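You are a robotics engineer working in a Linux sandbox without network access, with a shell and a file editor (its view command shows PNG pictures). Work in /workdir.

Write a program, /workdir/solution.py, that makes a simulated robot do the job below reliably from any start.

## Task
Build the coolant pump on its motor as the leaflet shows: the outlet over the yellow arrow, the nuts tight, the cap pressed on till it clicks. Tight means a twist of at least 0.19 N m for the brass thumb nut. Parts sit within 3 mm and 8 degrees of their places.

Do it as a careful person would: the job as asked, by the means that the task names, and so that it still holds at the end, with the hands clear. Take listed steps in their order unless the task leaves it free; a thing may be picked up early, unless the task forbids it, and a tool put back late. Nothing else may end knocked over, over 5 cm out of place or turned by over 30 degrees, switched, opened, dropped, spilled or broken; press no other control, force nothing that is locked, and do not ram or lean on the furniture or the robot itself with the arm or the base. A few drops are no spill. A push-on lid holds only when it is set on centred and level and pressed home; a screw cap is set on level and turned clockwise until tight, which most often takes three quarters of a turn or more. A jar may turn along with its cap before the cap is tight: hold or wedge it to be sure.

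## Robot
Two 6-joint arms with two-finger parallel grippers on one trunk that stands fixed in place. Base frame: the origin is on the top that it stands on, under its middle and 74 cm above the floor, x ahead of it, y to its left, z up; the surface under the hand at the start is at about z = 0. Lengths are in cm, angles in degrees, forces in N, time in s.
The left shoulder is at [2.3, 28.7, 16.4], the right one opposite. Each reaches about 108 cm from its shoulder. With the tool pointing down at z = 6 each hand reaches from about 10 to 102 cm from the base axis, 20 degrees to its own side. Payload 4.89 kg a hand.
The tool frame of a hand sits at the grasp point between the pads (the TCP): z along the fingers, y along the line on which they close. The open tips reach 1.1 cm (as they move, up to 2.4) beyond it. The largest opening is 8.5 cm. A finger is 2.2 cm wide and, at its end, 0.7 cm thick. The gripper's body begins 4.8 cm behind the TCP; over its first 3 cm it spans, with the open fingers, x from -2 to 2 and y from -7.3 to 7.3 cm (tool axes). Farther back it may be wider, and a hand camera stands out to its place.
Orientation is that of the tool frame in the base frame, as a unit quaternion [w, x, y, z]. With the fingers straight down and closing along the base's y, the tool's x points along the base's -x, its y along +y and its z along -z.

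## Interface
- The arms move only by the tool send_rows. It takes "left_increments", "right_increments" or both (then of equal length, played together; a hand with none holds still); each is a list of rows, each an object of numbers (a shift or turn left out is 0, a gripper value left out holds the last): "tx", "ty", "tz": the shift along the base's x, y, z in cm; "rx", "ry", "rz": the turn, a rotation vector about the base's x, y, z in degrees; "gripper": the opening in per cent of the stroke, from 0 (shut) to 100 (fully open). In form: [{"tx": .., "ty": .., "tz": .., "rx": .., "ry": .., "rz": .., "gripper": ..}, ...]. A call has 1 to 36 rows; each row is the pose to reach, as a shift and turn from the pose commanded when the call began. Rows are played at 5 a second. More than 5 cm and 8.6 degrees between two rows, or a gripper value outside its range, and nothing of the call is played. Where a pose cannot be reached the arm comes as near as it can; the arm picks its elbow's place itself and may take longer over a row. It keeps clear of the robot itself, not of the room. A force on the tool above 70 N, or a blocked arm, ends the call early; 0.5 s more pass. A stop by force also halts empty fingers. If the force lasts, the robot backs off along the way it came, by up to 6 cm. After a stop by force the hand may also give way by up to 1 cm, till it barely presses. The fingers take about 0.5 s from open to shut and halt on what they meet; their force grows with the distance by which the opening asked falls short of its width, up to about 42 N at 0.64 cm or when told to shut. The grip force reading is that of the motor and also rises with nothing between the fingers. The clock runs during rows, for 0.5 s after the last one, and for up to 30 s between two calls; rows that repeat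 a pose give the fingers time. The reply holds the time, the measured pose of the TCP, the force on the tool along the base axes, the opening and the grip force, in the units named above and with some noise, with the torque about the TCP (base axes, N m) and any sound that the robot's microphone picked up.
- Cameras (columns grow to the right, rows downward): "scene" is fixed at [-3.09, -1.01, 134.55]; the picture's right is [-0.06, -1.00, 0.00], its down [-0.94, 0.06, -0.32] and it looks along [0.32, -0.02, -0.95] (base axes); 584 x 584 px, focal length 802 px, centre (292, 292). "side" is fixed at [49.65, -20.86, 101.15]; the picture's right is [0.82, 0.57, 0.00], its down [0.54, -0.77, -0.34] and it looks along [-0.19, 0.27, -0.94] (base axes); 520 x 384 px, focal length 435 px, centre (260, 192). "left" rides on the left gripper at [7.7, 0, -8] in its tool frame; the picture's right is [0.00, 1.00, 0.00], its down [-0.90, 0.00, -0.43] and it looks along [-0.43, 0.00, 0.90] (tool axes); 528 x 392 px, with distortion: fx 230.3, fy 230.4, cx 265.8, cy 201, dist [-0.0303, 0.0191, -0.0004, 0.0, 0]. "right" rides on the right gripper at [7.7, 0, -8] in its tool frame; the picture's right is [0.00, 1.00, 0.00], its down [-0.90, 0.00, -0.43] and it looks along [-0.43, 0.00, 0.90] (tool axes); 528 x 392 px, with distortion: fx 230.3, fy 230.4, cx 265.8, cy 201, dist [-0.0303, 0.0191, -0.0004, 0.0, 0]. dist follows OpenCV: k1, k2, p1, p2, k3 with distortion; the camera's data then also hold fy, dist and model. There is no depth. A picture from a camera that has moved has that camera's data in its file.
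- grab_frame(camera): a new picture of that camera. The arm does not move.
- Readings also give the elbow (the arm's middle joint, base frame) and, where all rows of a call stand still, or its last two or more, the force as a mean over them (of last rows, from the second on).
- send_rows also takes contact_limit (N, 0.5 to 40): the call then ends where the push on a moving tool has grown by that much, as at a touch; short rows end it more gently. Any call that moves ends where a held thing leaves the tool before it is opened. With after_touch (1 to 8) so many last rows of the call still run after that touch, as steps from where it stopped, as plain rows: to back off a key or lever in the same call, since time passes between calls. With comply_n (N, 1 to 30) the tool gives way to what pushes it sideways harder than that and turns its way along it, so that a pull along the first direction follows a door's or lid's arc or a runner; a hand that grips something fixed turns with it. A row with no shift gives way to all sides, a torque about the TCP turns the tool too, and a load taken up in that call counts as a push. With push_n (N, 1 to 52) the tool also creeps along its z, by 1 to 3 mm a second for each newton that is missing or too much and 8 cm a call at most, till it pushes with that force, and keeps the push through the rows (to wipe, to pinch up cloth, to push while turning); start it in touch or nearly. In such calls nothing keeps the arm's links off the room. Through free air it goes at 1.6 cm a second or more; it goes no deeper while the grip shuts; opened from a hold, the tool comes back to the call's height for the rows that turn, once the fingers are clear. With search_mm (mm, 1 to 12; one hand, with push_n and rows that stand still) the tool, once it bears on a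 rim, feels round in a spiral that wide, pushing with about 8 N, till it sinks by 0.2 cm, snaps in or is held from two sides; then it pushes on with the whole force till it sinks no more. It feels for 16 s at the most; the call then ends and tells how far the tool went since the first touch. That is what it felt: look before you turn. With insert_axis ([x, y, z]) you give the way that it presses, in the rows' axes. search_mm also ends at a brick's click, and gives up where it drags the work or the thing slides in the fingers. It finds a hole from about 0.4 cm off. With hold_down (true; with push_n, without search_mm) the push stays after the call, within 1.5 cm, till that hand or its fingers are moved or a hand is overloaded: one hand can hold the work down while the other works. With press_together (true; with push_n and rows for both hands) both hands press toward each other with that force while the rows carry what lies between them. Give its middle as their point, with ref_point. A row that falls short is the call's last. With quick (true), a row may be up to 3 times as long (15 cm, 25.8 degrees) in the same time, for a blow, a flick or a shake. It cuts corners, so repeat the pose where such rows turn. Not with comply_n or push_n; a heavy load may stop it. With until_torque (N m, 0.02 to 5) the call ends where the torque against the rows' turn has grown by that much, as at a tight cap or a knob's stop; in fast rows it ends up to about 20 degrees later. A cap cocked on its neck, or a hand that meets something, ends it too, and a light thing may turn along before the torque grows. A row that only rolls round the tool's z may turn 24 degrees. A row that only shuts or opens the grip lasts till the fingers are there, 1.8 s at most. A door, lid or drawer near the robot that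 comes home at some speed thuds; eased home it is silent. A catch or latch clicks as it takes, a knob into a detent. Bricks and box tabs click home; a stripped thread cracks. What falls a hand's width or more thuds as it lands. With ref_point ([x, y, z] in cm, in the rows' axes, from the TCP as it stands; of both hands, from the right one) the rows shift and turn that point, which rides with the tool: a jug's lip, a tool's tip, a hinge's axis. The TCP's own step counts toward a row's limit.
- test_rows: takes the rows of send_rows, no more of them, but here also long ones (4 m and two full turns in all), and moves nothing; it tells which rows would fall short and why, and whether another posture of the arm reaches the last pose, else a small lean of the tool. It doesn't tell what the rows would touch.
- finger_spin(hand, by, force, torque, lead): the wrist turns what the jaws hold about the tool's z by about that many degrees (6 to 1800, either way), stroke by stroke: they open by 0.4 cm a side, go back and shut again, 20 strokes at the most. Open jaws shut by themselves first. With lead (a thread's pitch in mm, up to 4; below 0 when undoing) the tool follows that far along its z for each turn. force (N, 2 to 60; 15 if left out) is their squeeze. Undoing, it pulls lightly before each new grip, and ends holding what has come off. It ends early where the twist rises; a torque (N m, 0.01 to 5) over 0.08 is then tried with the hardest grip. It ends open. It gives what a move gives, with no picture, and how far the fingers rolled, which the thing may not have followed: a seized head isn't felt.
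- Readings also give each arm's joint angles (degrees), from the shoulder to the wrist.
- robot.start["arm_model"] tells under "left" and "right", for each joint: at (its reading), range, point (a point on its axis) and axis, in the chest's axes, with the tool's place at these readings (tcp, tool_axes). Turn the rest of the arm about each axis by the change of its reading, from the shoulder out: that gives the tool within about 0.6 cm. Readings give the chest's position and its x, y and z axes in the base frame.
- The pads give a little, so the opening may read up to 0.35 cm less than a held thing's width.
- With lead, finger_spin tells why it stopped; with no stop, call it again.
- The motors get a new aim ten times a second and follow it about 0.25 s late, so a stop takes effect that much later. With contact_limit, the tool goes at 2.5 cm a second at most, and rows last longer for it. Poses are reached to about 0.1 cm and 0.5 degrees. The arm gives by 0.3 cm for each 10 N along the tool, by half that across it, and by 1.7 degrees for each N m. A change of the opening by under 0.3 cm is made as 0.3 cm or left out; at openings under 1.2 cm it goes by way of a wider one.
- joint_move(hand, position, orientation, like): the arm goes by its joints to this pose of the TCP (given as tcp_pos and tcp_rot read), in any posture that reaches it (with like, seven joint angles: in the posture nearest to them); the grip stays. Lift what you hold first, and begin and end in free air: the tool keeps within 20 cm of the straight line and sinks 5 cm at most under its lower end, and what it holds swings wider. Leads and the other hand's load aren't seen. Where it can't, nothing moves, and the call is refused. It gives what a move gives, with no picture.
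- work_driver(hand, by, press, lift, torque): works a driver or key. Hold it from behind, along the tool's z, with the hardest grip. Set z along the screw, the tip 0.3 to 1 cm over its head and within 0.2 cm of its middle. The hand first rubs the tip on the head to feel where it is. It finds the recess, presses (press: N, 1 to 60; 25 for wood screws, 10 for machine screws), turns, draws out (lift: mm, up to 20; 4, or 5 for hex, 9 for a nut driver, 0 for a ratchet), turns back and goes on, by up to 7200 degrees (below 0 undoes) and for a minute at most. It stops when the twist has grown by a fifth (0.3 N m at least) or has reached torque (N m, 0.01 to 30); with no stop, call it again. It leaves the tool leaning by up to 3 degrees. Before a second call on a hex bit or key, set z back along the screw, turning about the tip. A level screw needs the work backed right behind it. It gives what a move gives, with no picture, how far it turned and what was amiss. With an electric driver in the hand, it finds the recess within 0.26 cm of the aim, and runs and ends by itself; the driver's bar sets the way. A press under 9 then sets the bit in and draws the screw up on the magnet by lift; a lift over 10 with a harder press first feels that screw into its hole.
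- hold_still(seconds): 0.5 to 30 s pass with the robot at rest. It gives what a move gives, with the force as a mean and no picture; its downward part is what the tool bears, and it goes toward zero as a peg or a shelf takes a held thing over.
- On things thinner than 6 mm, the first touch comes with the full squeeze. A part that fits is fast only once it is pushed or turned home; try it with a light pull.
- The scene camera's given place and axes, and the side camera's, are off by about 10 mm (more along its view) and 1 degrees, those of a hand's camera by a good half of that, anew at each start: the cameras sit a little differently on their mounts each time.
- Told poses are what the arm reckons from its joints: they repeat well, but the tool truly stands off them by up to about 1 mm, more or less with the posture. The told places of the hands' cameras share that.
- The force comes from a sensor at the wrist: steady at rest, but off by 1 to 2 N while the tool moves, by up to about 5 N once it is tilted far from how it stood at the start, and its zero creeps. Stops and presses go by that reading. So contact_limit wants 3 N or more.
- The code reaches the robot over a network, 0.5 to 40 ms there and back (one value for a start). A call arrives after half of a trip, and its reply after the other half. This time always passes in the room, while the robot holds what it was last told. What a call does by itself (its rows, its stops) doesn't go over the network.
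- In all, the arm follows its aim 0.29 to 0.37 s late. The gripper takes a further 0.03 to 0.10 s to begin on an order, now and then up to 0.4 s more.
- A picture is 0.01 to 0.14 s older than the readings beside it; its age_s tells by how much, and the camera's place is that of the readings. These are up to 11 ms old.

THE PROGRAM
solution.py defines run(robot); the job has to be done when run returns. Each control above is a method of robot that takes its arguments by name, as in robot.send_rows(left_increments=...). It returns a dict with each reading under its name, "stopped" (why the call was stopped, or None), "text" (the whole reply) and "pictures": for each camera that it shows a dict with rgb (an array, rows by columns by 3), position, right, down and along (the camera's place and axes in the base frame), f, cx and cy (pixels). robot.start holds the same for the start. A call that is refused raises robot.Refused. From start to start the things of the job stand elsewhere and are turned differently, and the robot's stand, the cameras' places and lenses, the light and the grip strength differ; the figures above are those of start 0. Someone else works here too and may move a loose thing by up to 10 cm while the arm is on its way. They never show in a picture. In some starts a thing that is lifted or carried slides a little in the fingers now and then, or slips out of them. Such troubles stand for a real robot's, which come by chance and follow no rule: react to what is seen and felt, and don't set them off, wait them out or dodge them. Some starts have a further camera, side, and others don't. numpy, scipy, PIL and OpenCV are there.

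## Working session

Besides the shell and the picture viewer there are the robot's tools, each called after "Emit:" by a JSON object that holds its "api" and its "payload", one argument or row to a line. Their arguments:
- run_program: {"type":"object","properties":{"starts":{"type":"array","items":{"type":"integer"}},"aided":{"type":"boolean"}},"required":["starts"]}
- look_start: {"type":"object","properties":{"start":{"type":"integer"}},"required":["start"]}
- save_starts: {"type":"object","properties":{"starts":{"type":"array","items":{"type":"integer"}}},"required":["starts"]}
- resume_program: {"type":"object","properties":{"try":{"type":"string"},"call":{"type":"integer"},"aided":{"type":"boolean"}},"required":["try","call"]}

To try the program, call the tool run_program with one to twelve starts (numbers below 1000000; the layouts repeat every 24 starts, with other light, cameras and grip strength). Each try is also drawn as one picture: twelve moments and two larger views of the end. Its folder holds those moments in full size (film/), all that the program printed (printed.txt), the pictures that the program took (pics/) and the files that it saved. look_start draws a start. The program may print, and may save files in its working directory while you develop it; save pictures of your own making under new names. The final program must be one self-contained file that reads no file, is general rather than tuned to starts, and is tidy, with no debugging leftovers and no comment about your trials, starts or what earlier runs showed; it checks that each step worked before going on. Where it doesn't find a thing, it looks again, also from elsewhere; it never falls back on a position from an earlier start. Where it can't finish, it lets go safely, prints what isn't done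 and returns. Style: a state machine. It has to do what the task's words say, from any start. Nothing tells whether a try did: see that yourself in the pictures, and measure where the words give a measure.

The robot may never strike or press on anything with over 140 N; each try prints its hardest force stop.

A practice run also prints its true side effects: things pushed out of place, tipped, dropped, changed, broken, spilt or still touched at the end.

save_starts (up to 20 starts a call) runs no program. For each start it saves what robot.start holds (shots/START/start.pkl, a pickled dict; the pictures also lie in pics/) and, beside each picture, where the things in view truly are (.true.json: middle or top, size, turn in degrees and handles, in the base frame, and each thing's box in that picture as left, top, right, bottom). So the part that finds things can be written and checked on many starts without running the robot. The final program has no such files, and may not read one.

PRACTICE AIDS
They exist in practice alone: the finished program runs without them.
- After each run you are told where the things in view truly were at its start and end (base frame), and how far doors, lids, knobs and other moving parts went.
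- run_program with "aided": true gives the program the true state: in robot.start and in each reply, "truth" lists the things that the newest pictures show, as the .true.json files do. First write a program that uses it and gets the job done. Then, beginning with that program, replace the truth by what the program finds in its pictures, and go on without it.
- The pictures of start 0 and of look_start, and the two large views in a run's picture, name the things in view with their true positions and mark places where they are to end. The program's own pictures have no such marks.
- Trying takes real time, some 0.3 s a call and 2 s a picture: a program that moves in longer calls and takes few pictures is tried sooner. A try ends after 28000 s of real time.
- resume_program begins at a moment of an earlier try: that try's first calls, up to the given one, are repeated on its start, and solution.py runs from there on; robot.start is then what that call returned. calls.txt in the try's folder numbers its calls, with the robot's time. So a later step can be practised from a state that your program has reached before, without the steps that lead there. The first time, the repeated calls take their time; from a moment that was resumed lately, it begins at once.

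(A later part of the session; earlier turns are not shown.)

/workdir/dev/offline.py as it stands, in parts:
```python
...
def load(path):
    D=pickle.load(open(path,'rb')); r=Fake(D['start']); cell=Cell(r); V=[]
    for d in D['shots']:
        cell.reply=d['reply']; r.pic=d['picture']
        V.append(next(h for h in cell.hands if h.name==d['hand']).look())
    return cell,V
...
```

```bash
cd /workdir && cmp solution.py tmp/final_055.py && echo same && wc -l solution.py && python -m py_compile solution.py && cat tmp/over.py && ls runs | tail -15
```

```text
same
2156 solution.py
"""Pictures taken over the pump, the last of each visit."""
import cv2,numpy as np,glob,os,json,sys
def visits(run,at):
    fs=sorted(glob.glob(f'/workdir/runs/{run}/pics/*.png'),key=lambda f:int(os.path.basename(f).split('_')[0]))
    out=[]; last=None
    for n in fs:
        if os.path.basename(n).startswith('000'): continue
        d=json.load(open(n[:-4]+'.json')); p=np.array(d['position'])
        near=np.hypot(*(p[:2]-at))<13 and 22<p[2]<37
        if near: last=n
        elif last: out.append(last); last=None
    return out+[last]*bool(last)
rows=[]
for run,at in (('053_start159',(17.2,4.9)),('053_start163',(22.7,2.3))):
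    v=visits(run,np.array(at))[:9]; tiles=[]
    for n in v[1:9]:
        im=cv2.imread(n)[60:300,150:380]; im=cv2.resize(im,None,fx=1.7,fy=1.7,interpolation=cv2.INTER_CUBIC)
        cv2.putText(im,run[-3:]+' '+os.path.basename(n)[:5],(4,18),cv2.FONT_HERSHEY_SIMPLEX,.6,(0,0,255),2); tiles.append(im)
    rows+=[np.hstack(tiles[:4]),np.hstack(tiles[4:8])]
cv2.imwrite('/workdir/tmp/inner.png',np.vstack(rows))
054_start165
054_start166
054_start167
054_start168
054_start169
055_start170
055_start171
055_start172
055_start173
055_start174
056_start175
056_start176
056_start177
056_start178
056_start179
```

```bash
cd /workdir && cat > tmp/over2.py <<'EOF'
import cv2,numpy as np,glob,os,json,sys
def visits(run,at):
    fs=sorted(glob.glob(f'/workdir/runs/{run}/pics/*.png'),key=lambda f:int(os.path.basename(f).split('_')[0]))
    out=[]; last=None
    for n in fs:
        if os.path.basename(n).startswith('000'): continue
        d=json.load(open(n[:-4]+'.json')); p=np.array(d['position'])
        near=np.hypot(*(p[:2]-at))<13 and 22<p[2]<37
        if near: last=n
        elif last: out.append(last); last=None
    return out+[last]*bool(last)
sets={'a':(('055_start171',(29.7,16.1)),('055_start174',(22.0,-7.3))),
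      'b':(('056_start176',(22.8,-14.1)),('056_start177',(33.3,20.5))),
      'c':(('056_start178',(25.0,26.7)),)}
for key,runs in sets.items():
    rows=[]
    for run,at in runs:
        v=visits(run,np.array(at)); print(run,len(v)); tiles=[]
        for n in v[1:9]:
            im=cv2.imread(n)[60:300,150:380]; im=cv2.resize(im,None,fx=1.7,fy=1.7,interpolation=cv2.INTER_CUBIC)
            cv2.putText(im,run[-3:]+' '+os.path.basename(n)[:5],(4,18),cv2.FONT_HERSHEY_SIMPLEX,.6,(0,0,255),2); tiles.append(im)
        while len(tiles)<8: tiles.append(np.zeros_like(tiles[0]))
        rows+=[np.hstack(tiles[:4]),np.hstack(tiles[4:8])]
    cv2.imwrite(f'/workdir/tmp/inner_{key}.png',np.vstack(rows))
EOF
python tmp/over2.py; for r in 055_start170 056_start175 056_start176 056_start179; do echo "== $r"; cat runs/$r/printed.txt | cut -c1-200 | head -40; done
```

```text
055_start171 17
055_start174 16
056_start176 17
056_start177 14
056_start178 16
== 055_start170
Setback: stopped in row 10 (right hand): the held thing left the tool; the commanded pose is now the measured one.
Setback: the thumb nut 3 is not on the pump.
Setback: stopped in row 4 (right hand): the held thing left the tool; the commanded pose is now the measured one.
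The pump is built.
== 056_start175
Setback: the impeller is not between the fingers.
The pump is built.
== 056_start176
Setback: thumb nut 1 does not get tight.
The pump is built.
== 056_start179
Setback: stopped in row 4 (right hand): the held thing left the tool; the commanded pose is now the measured one.
Setback: stopped in row 6 (left hand): the held thing left the tool; the commanded pose is now the measured one.
The pump is built.
```

View /workdir/tmp/inner_a.png

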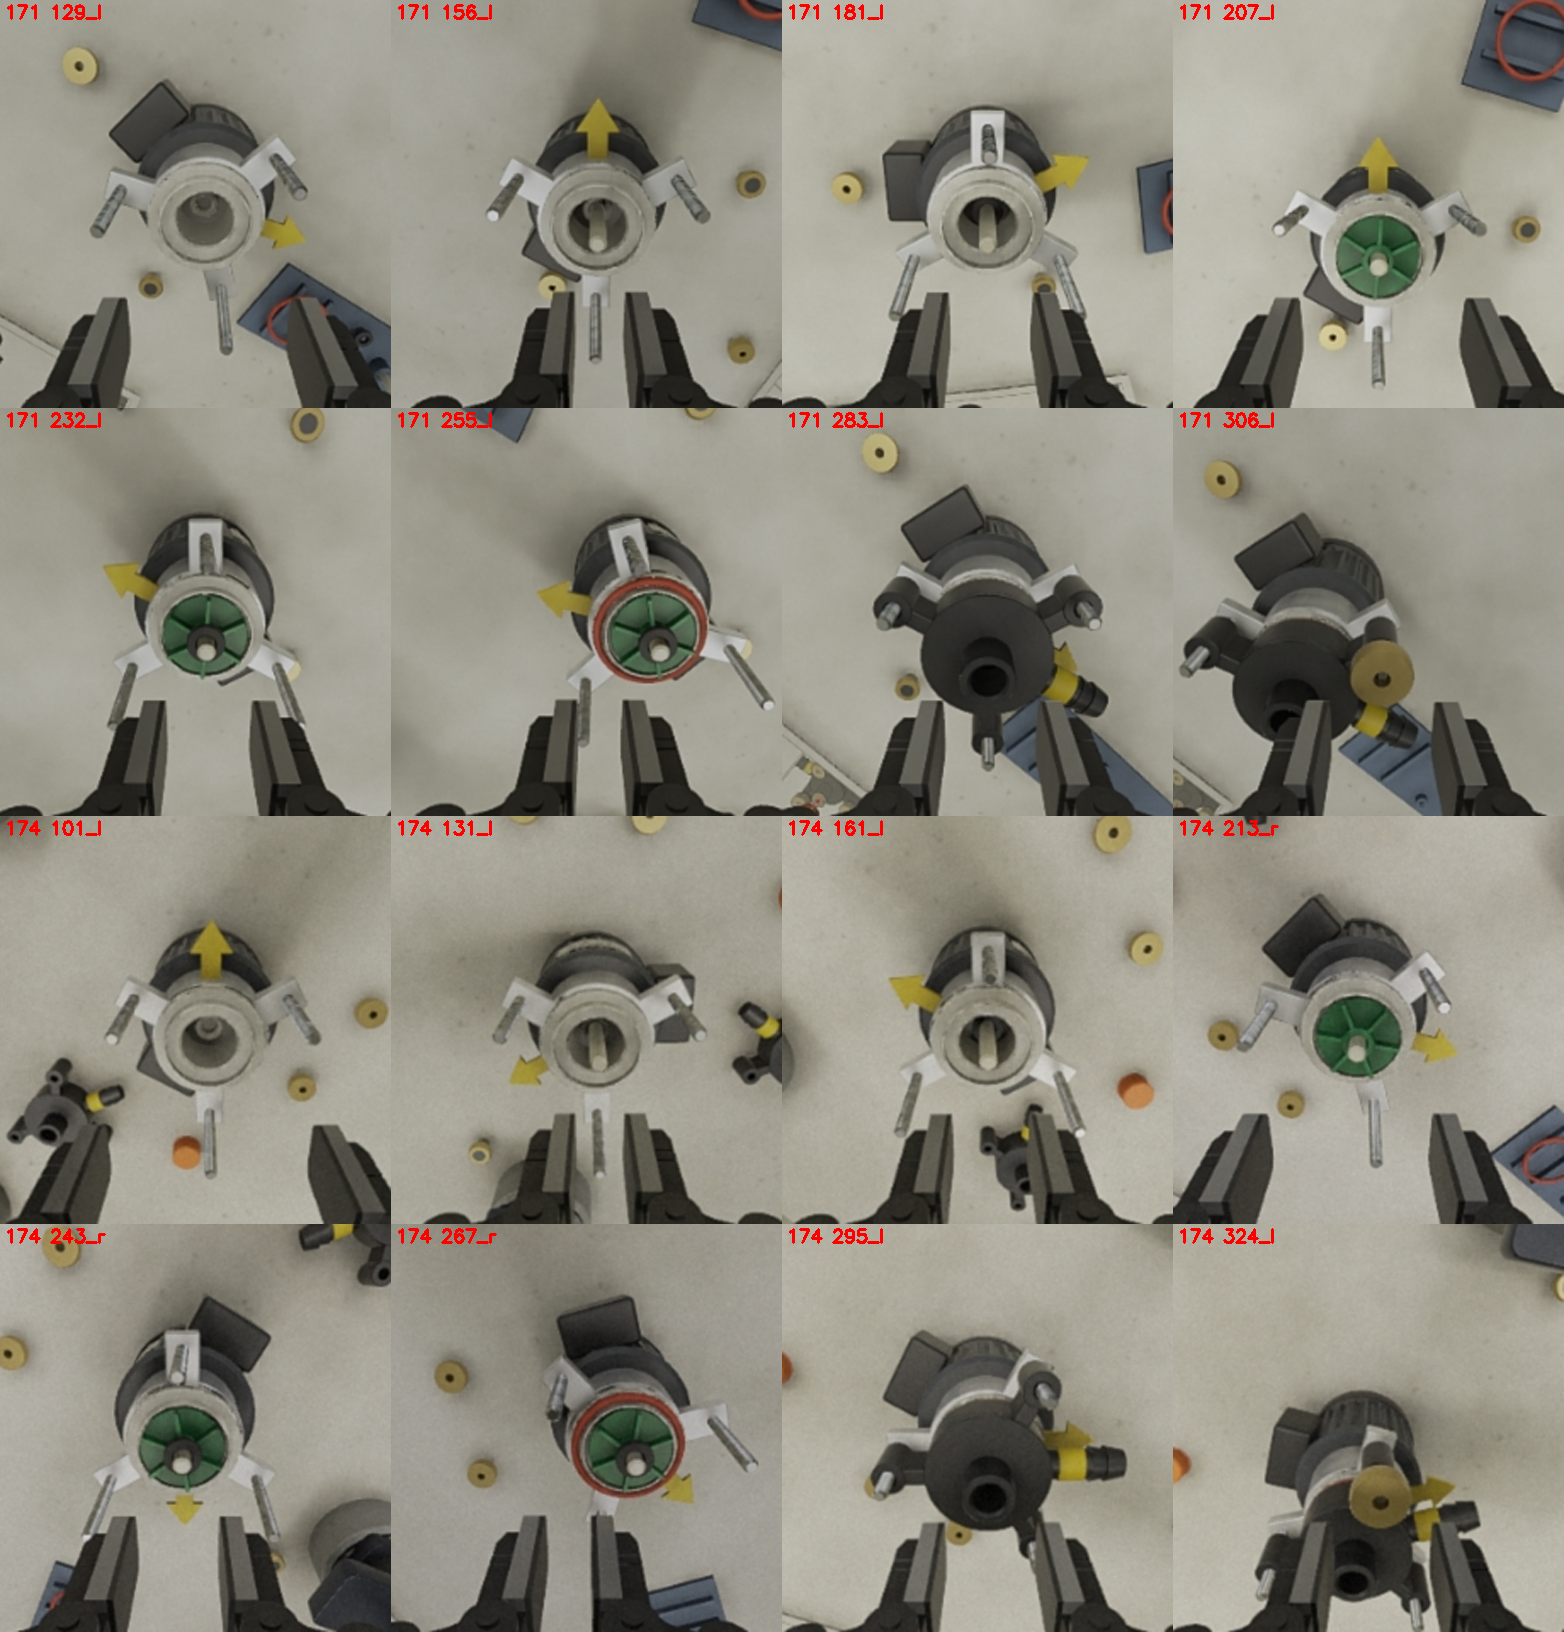

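View /workdir/tmp/inner_b.png

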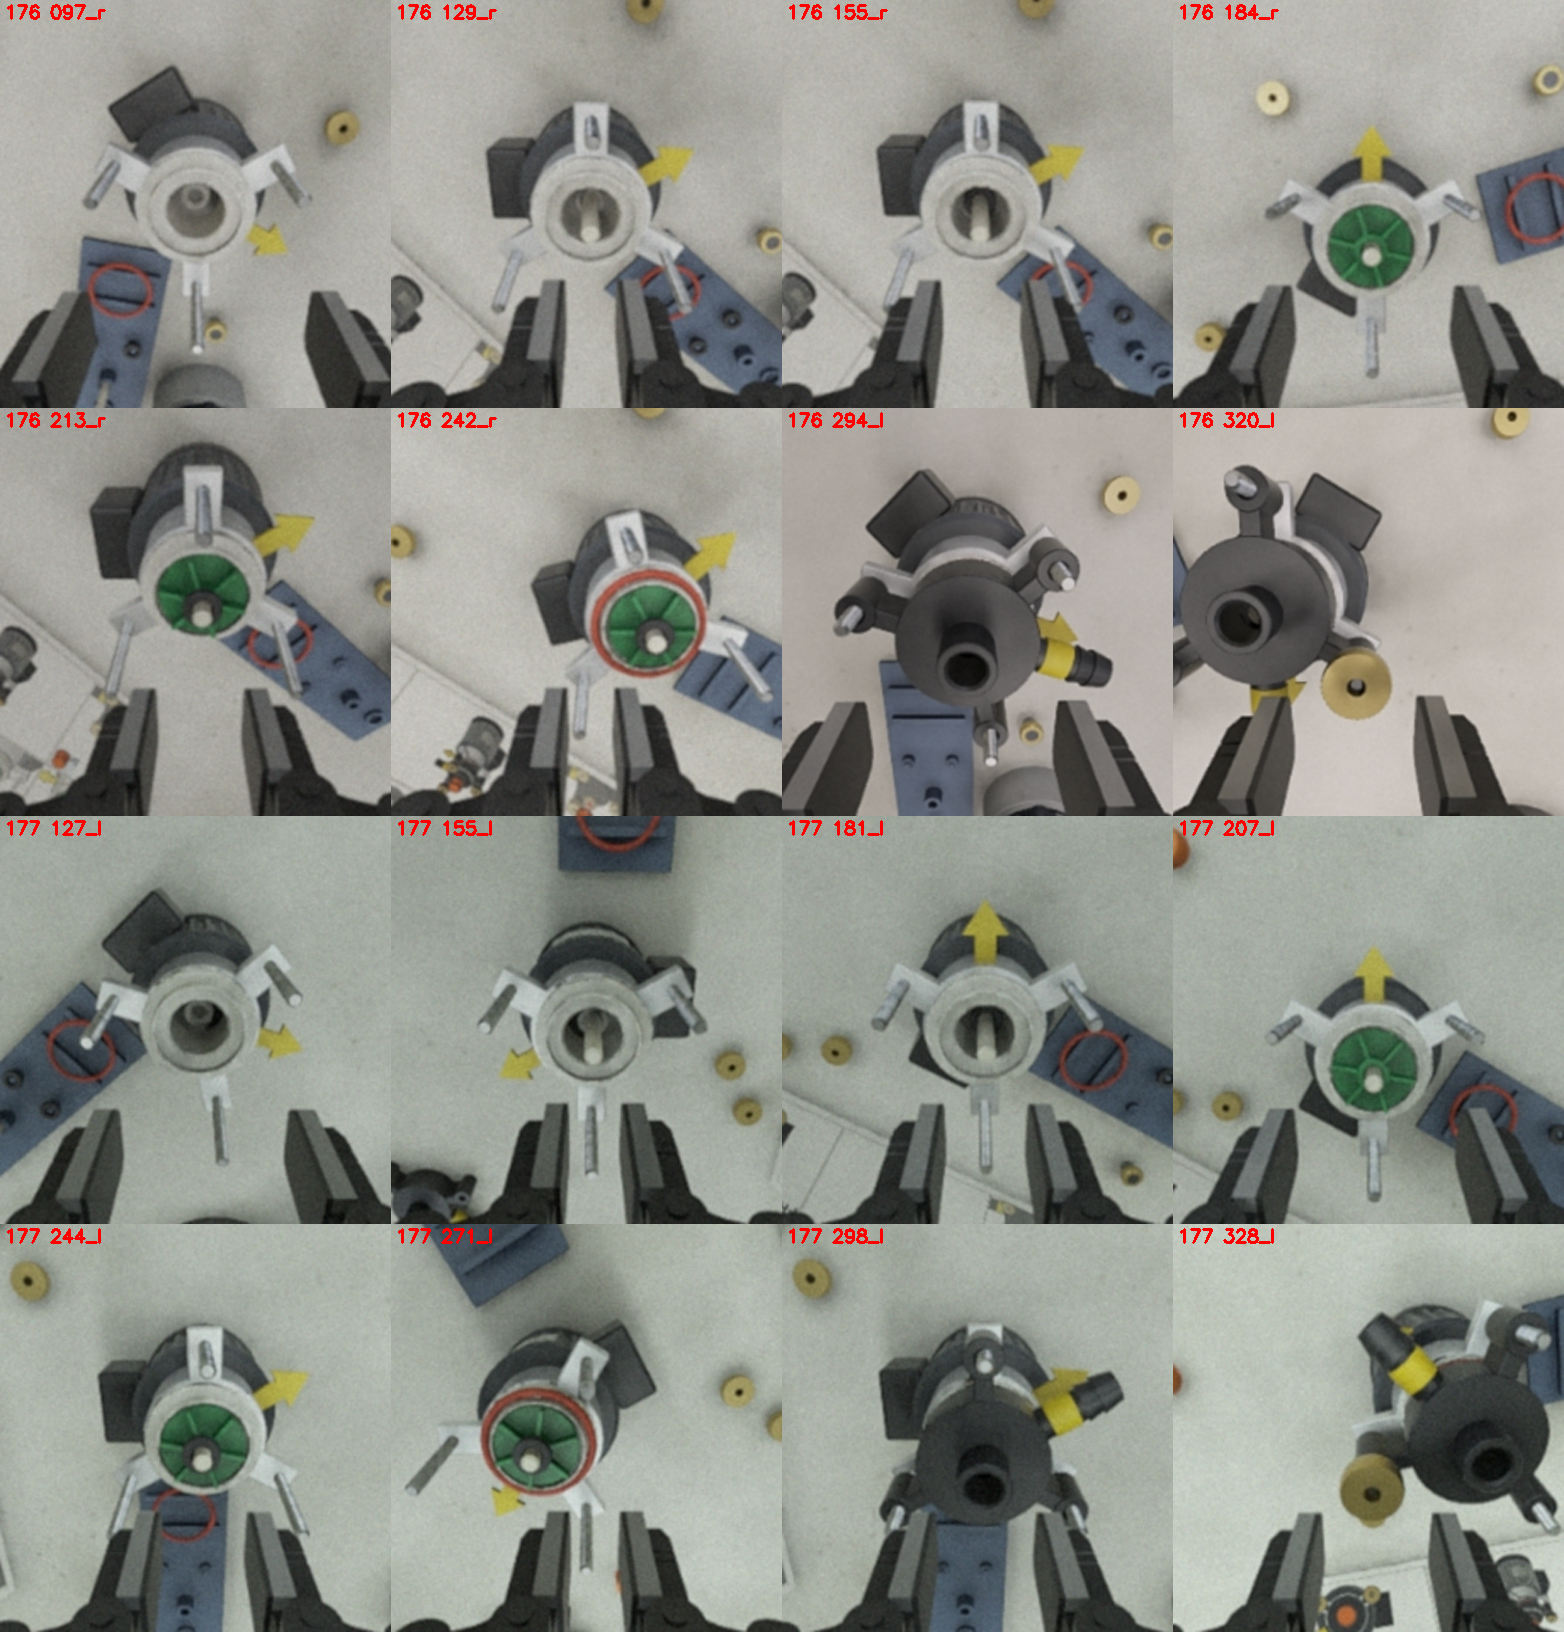

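View /workdir/tmp/inner_c.png

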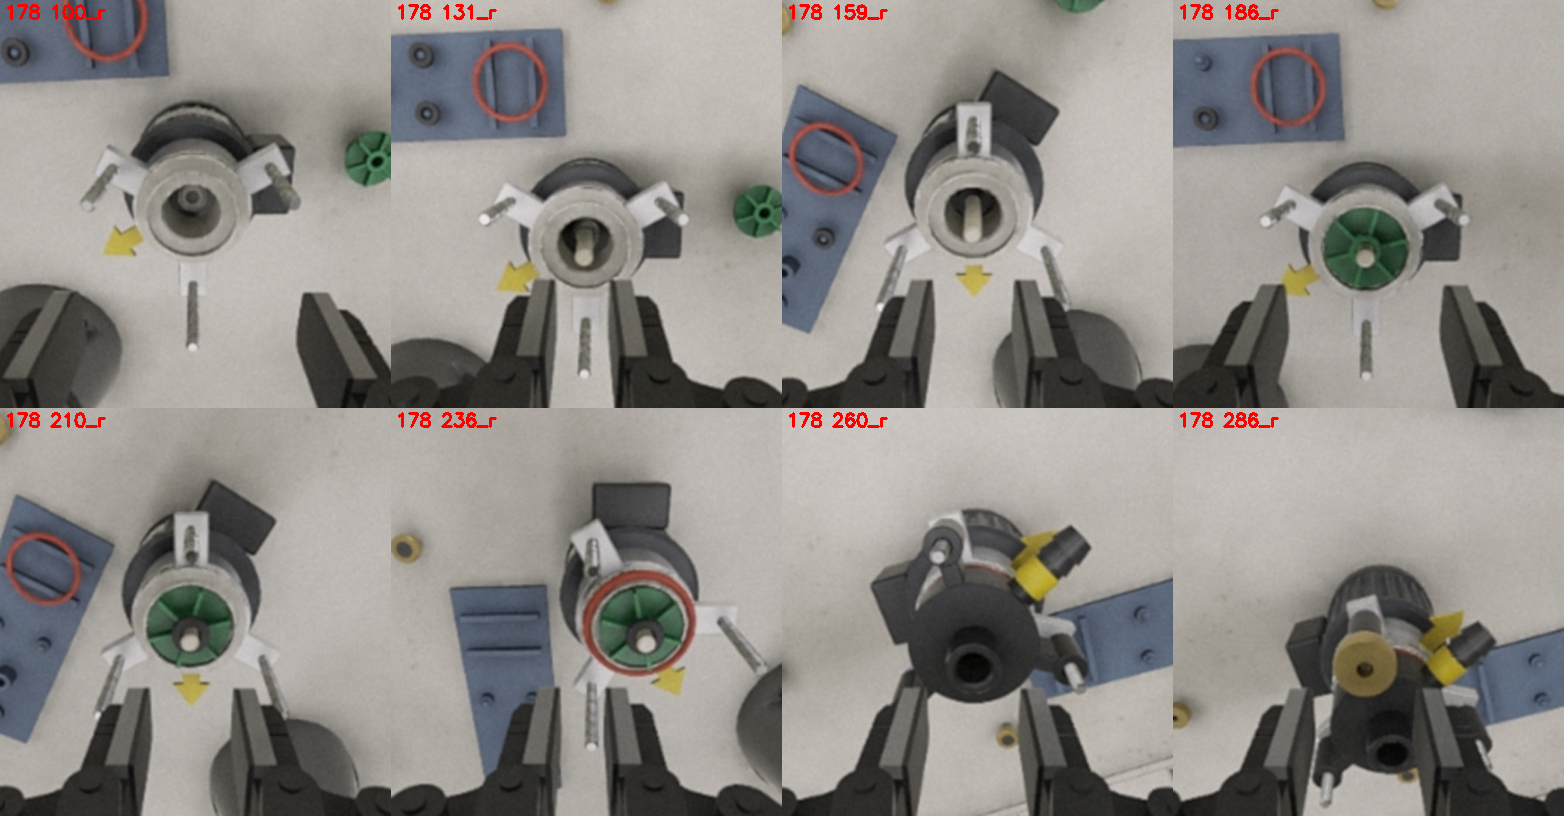

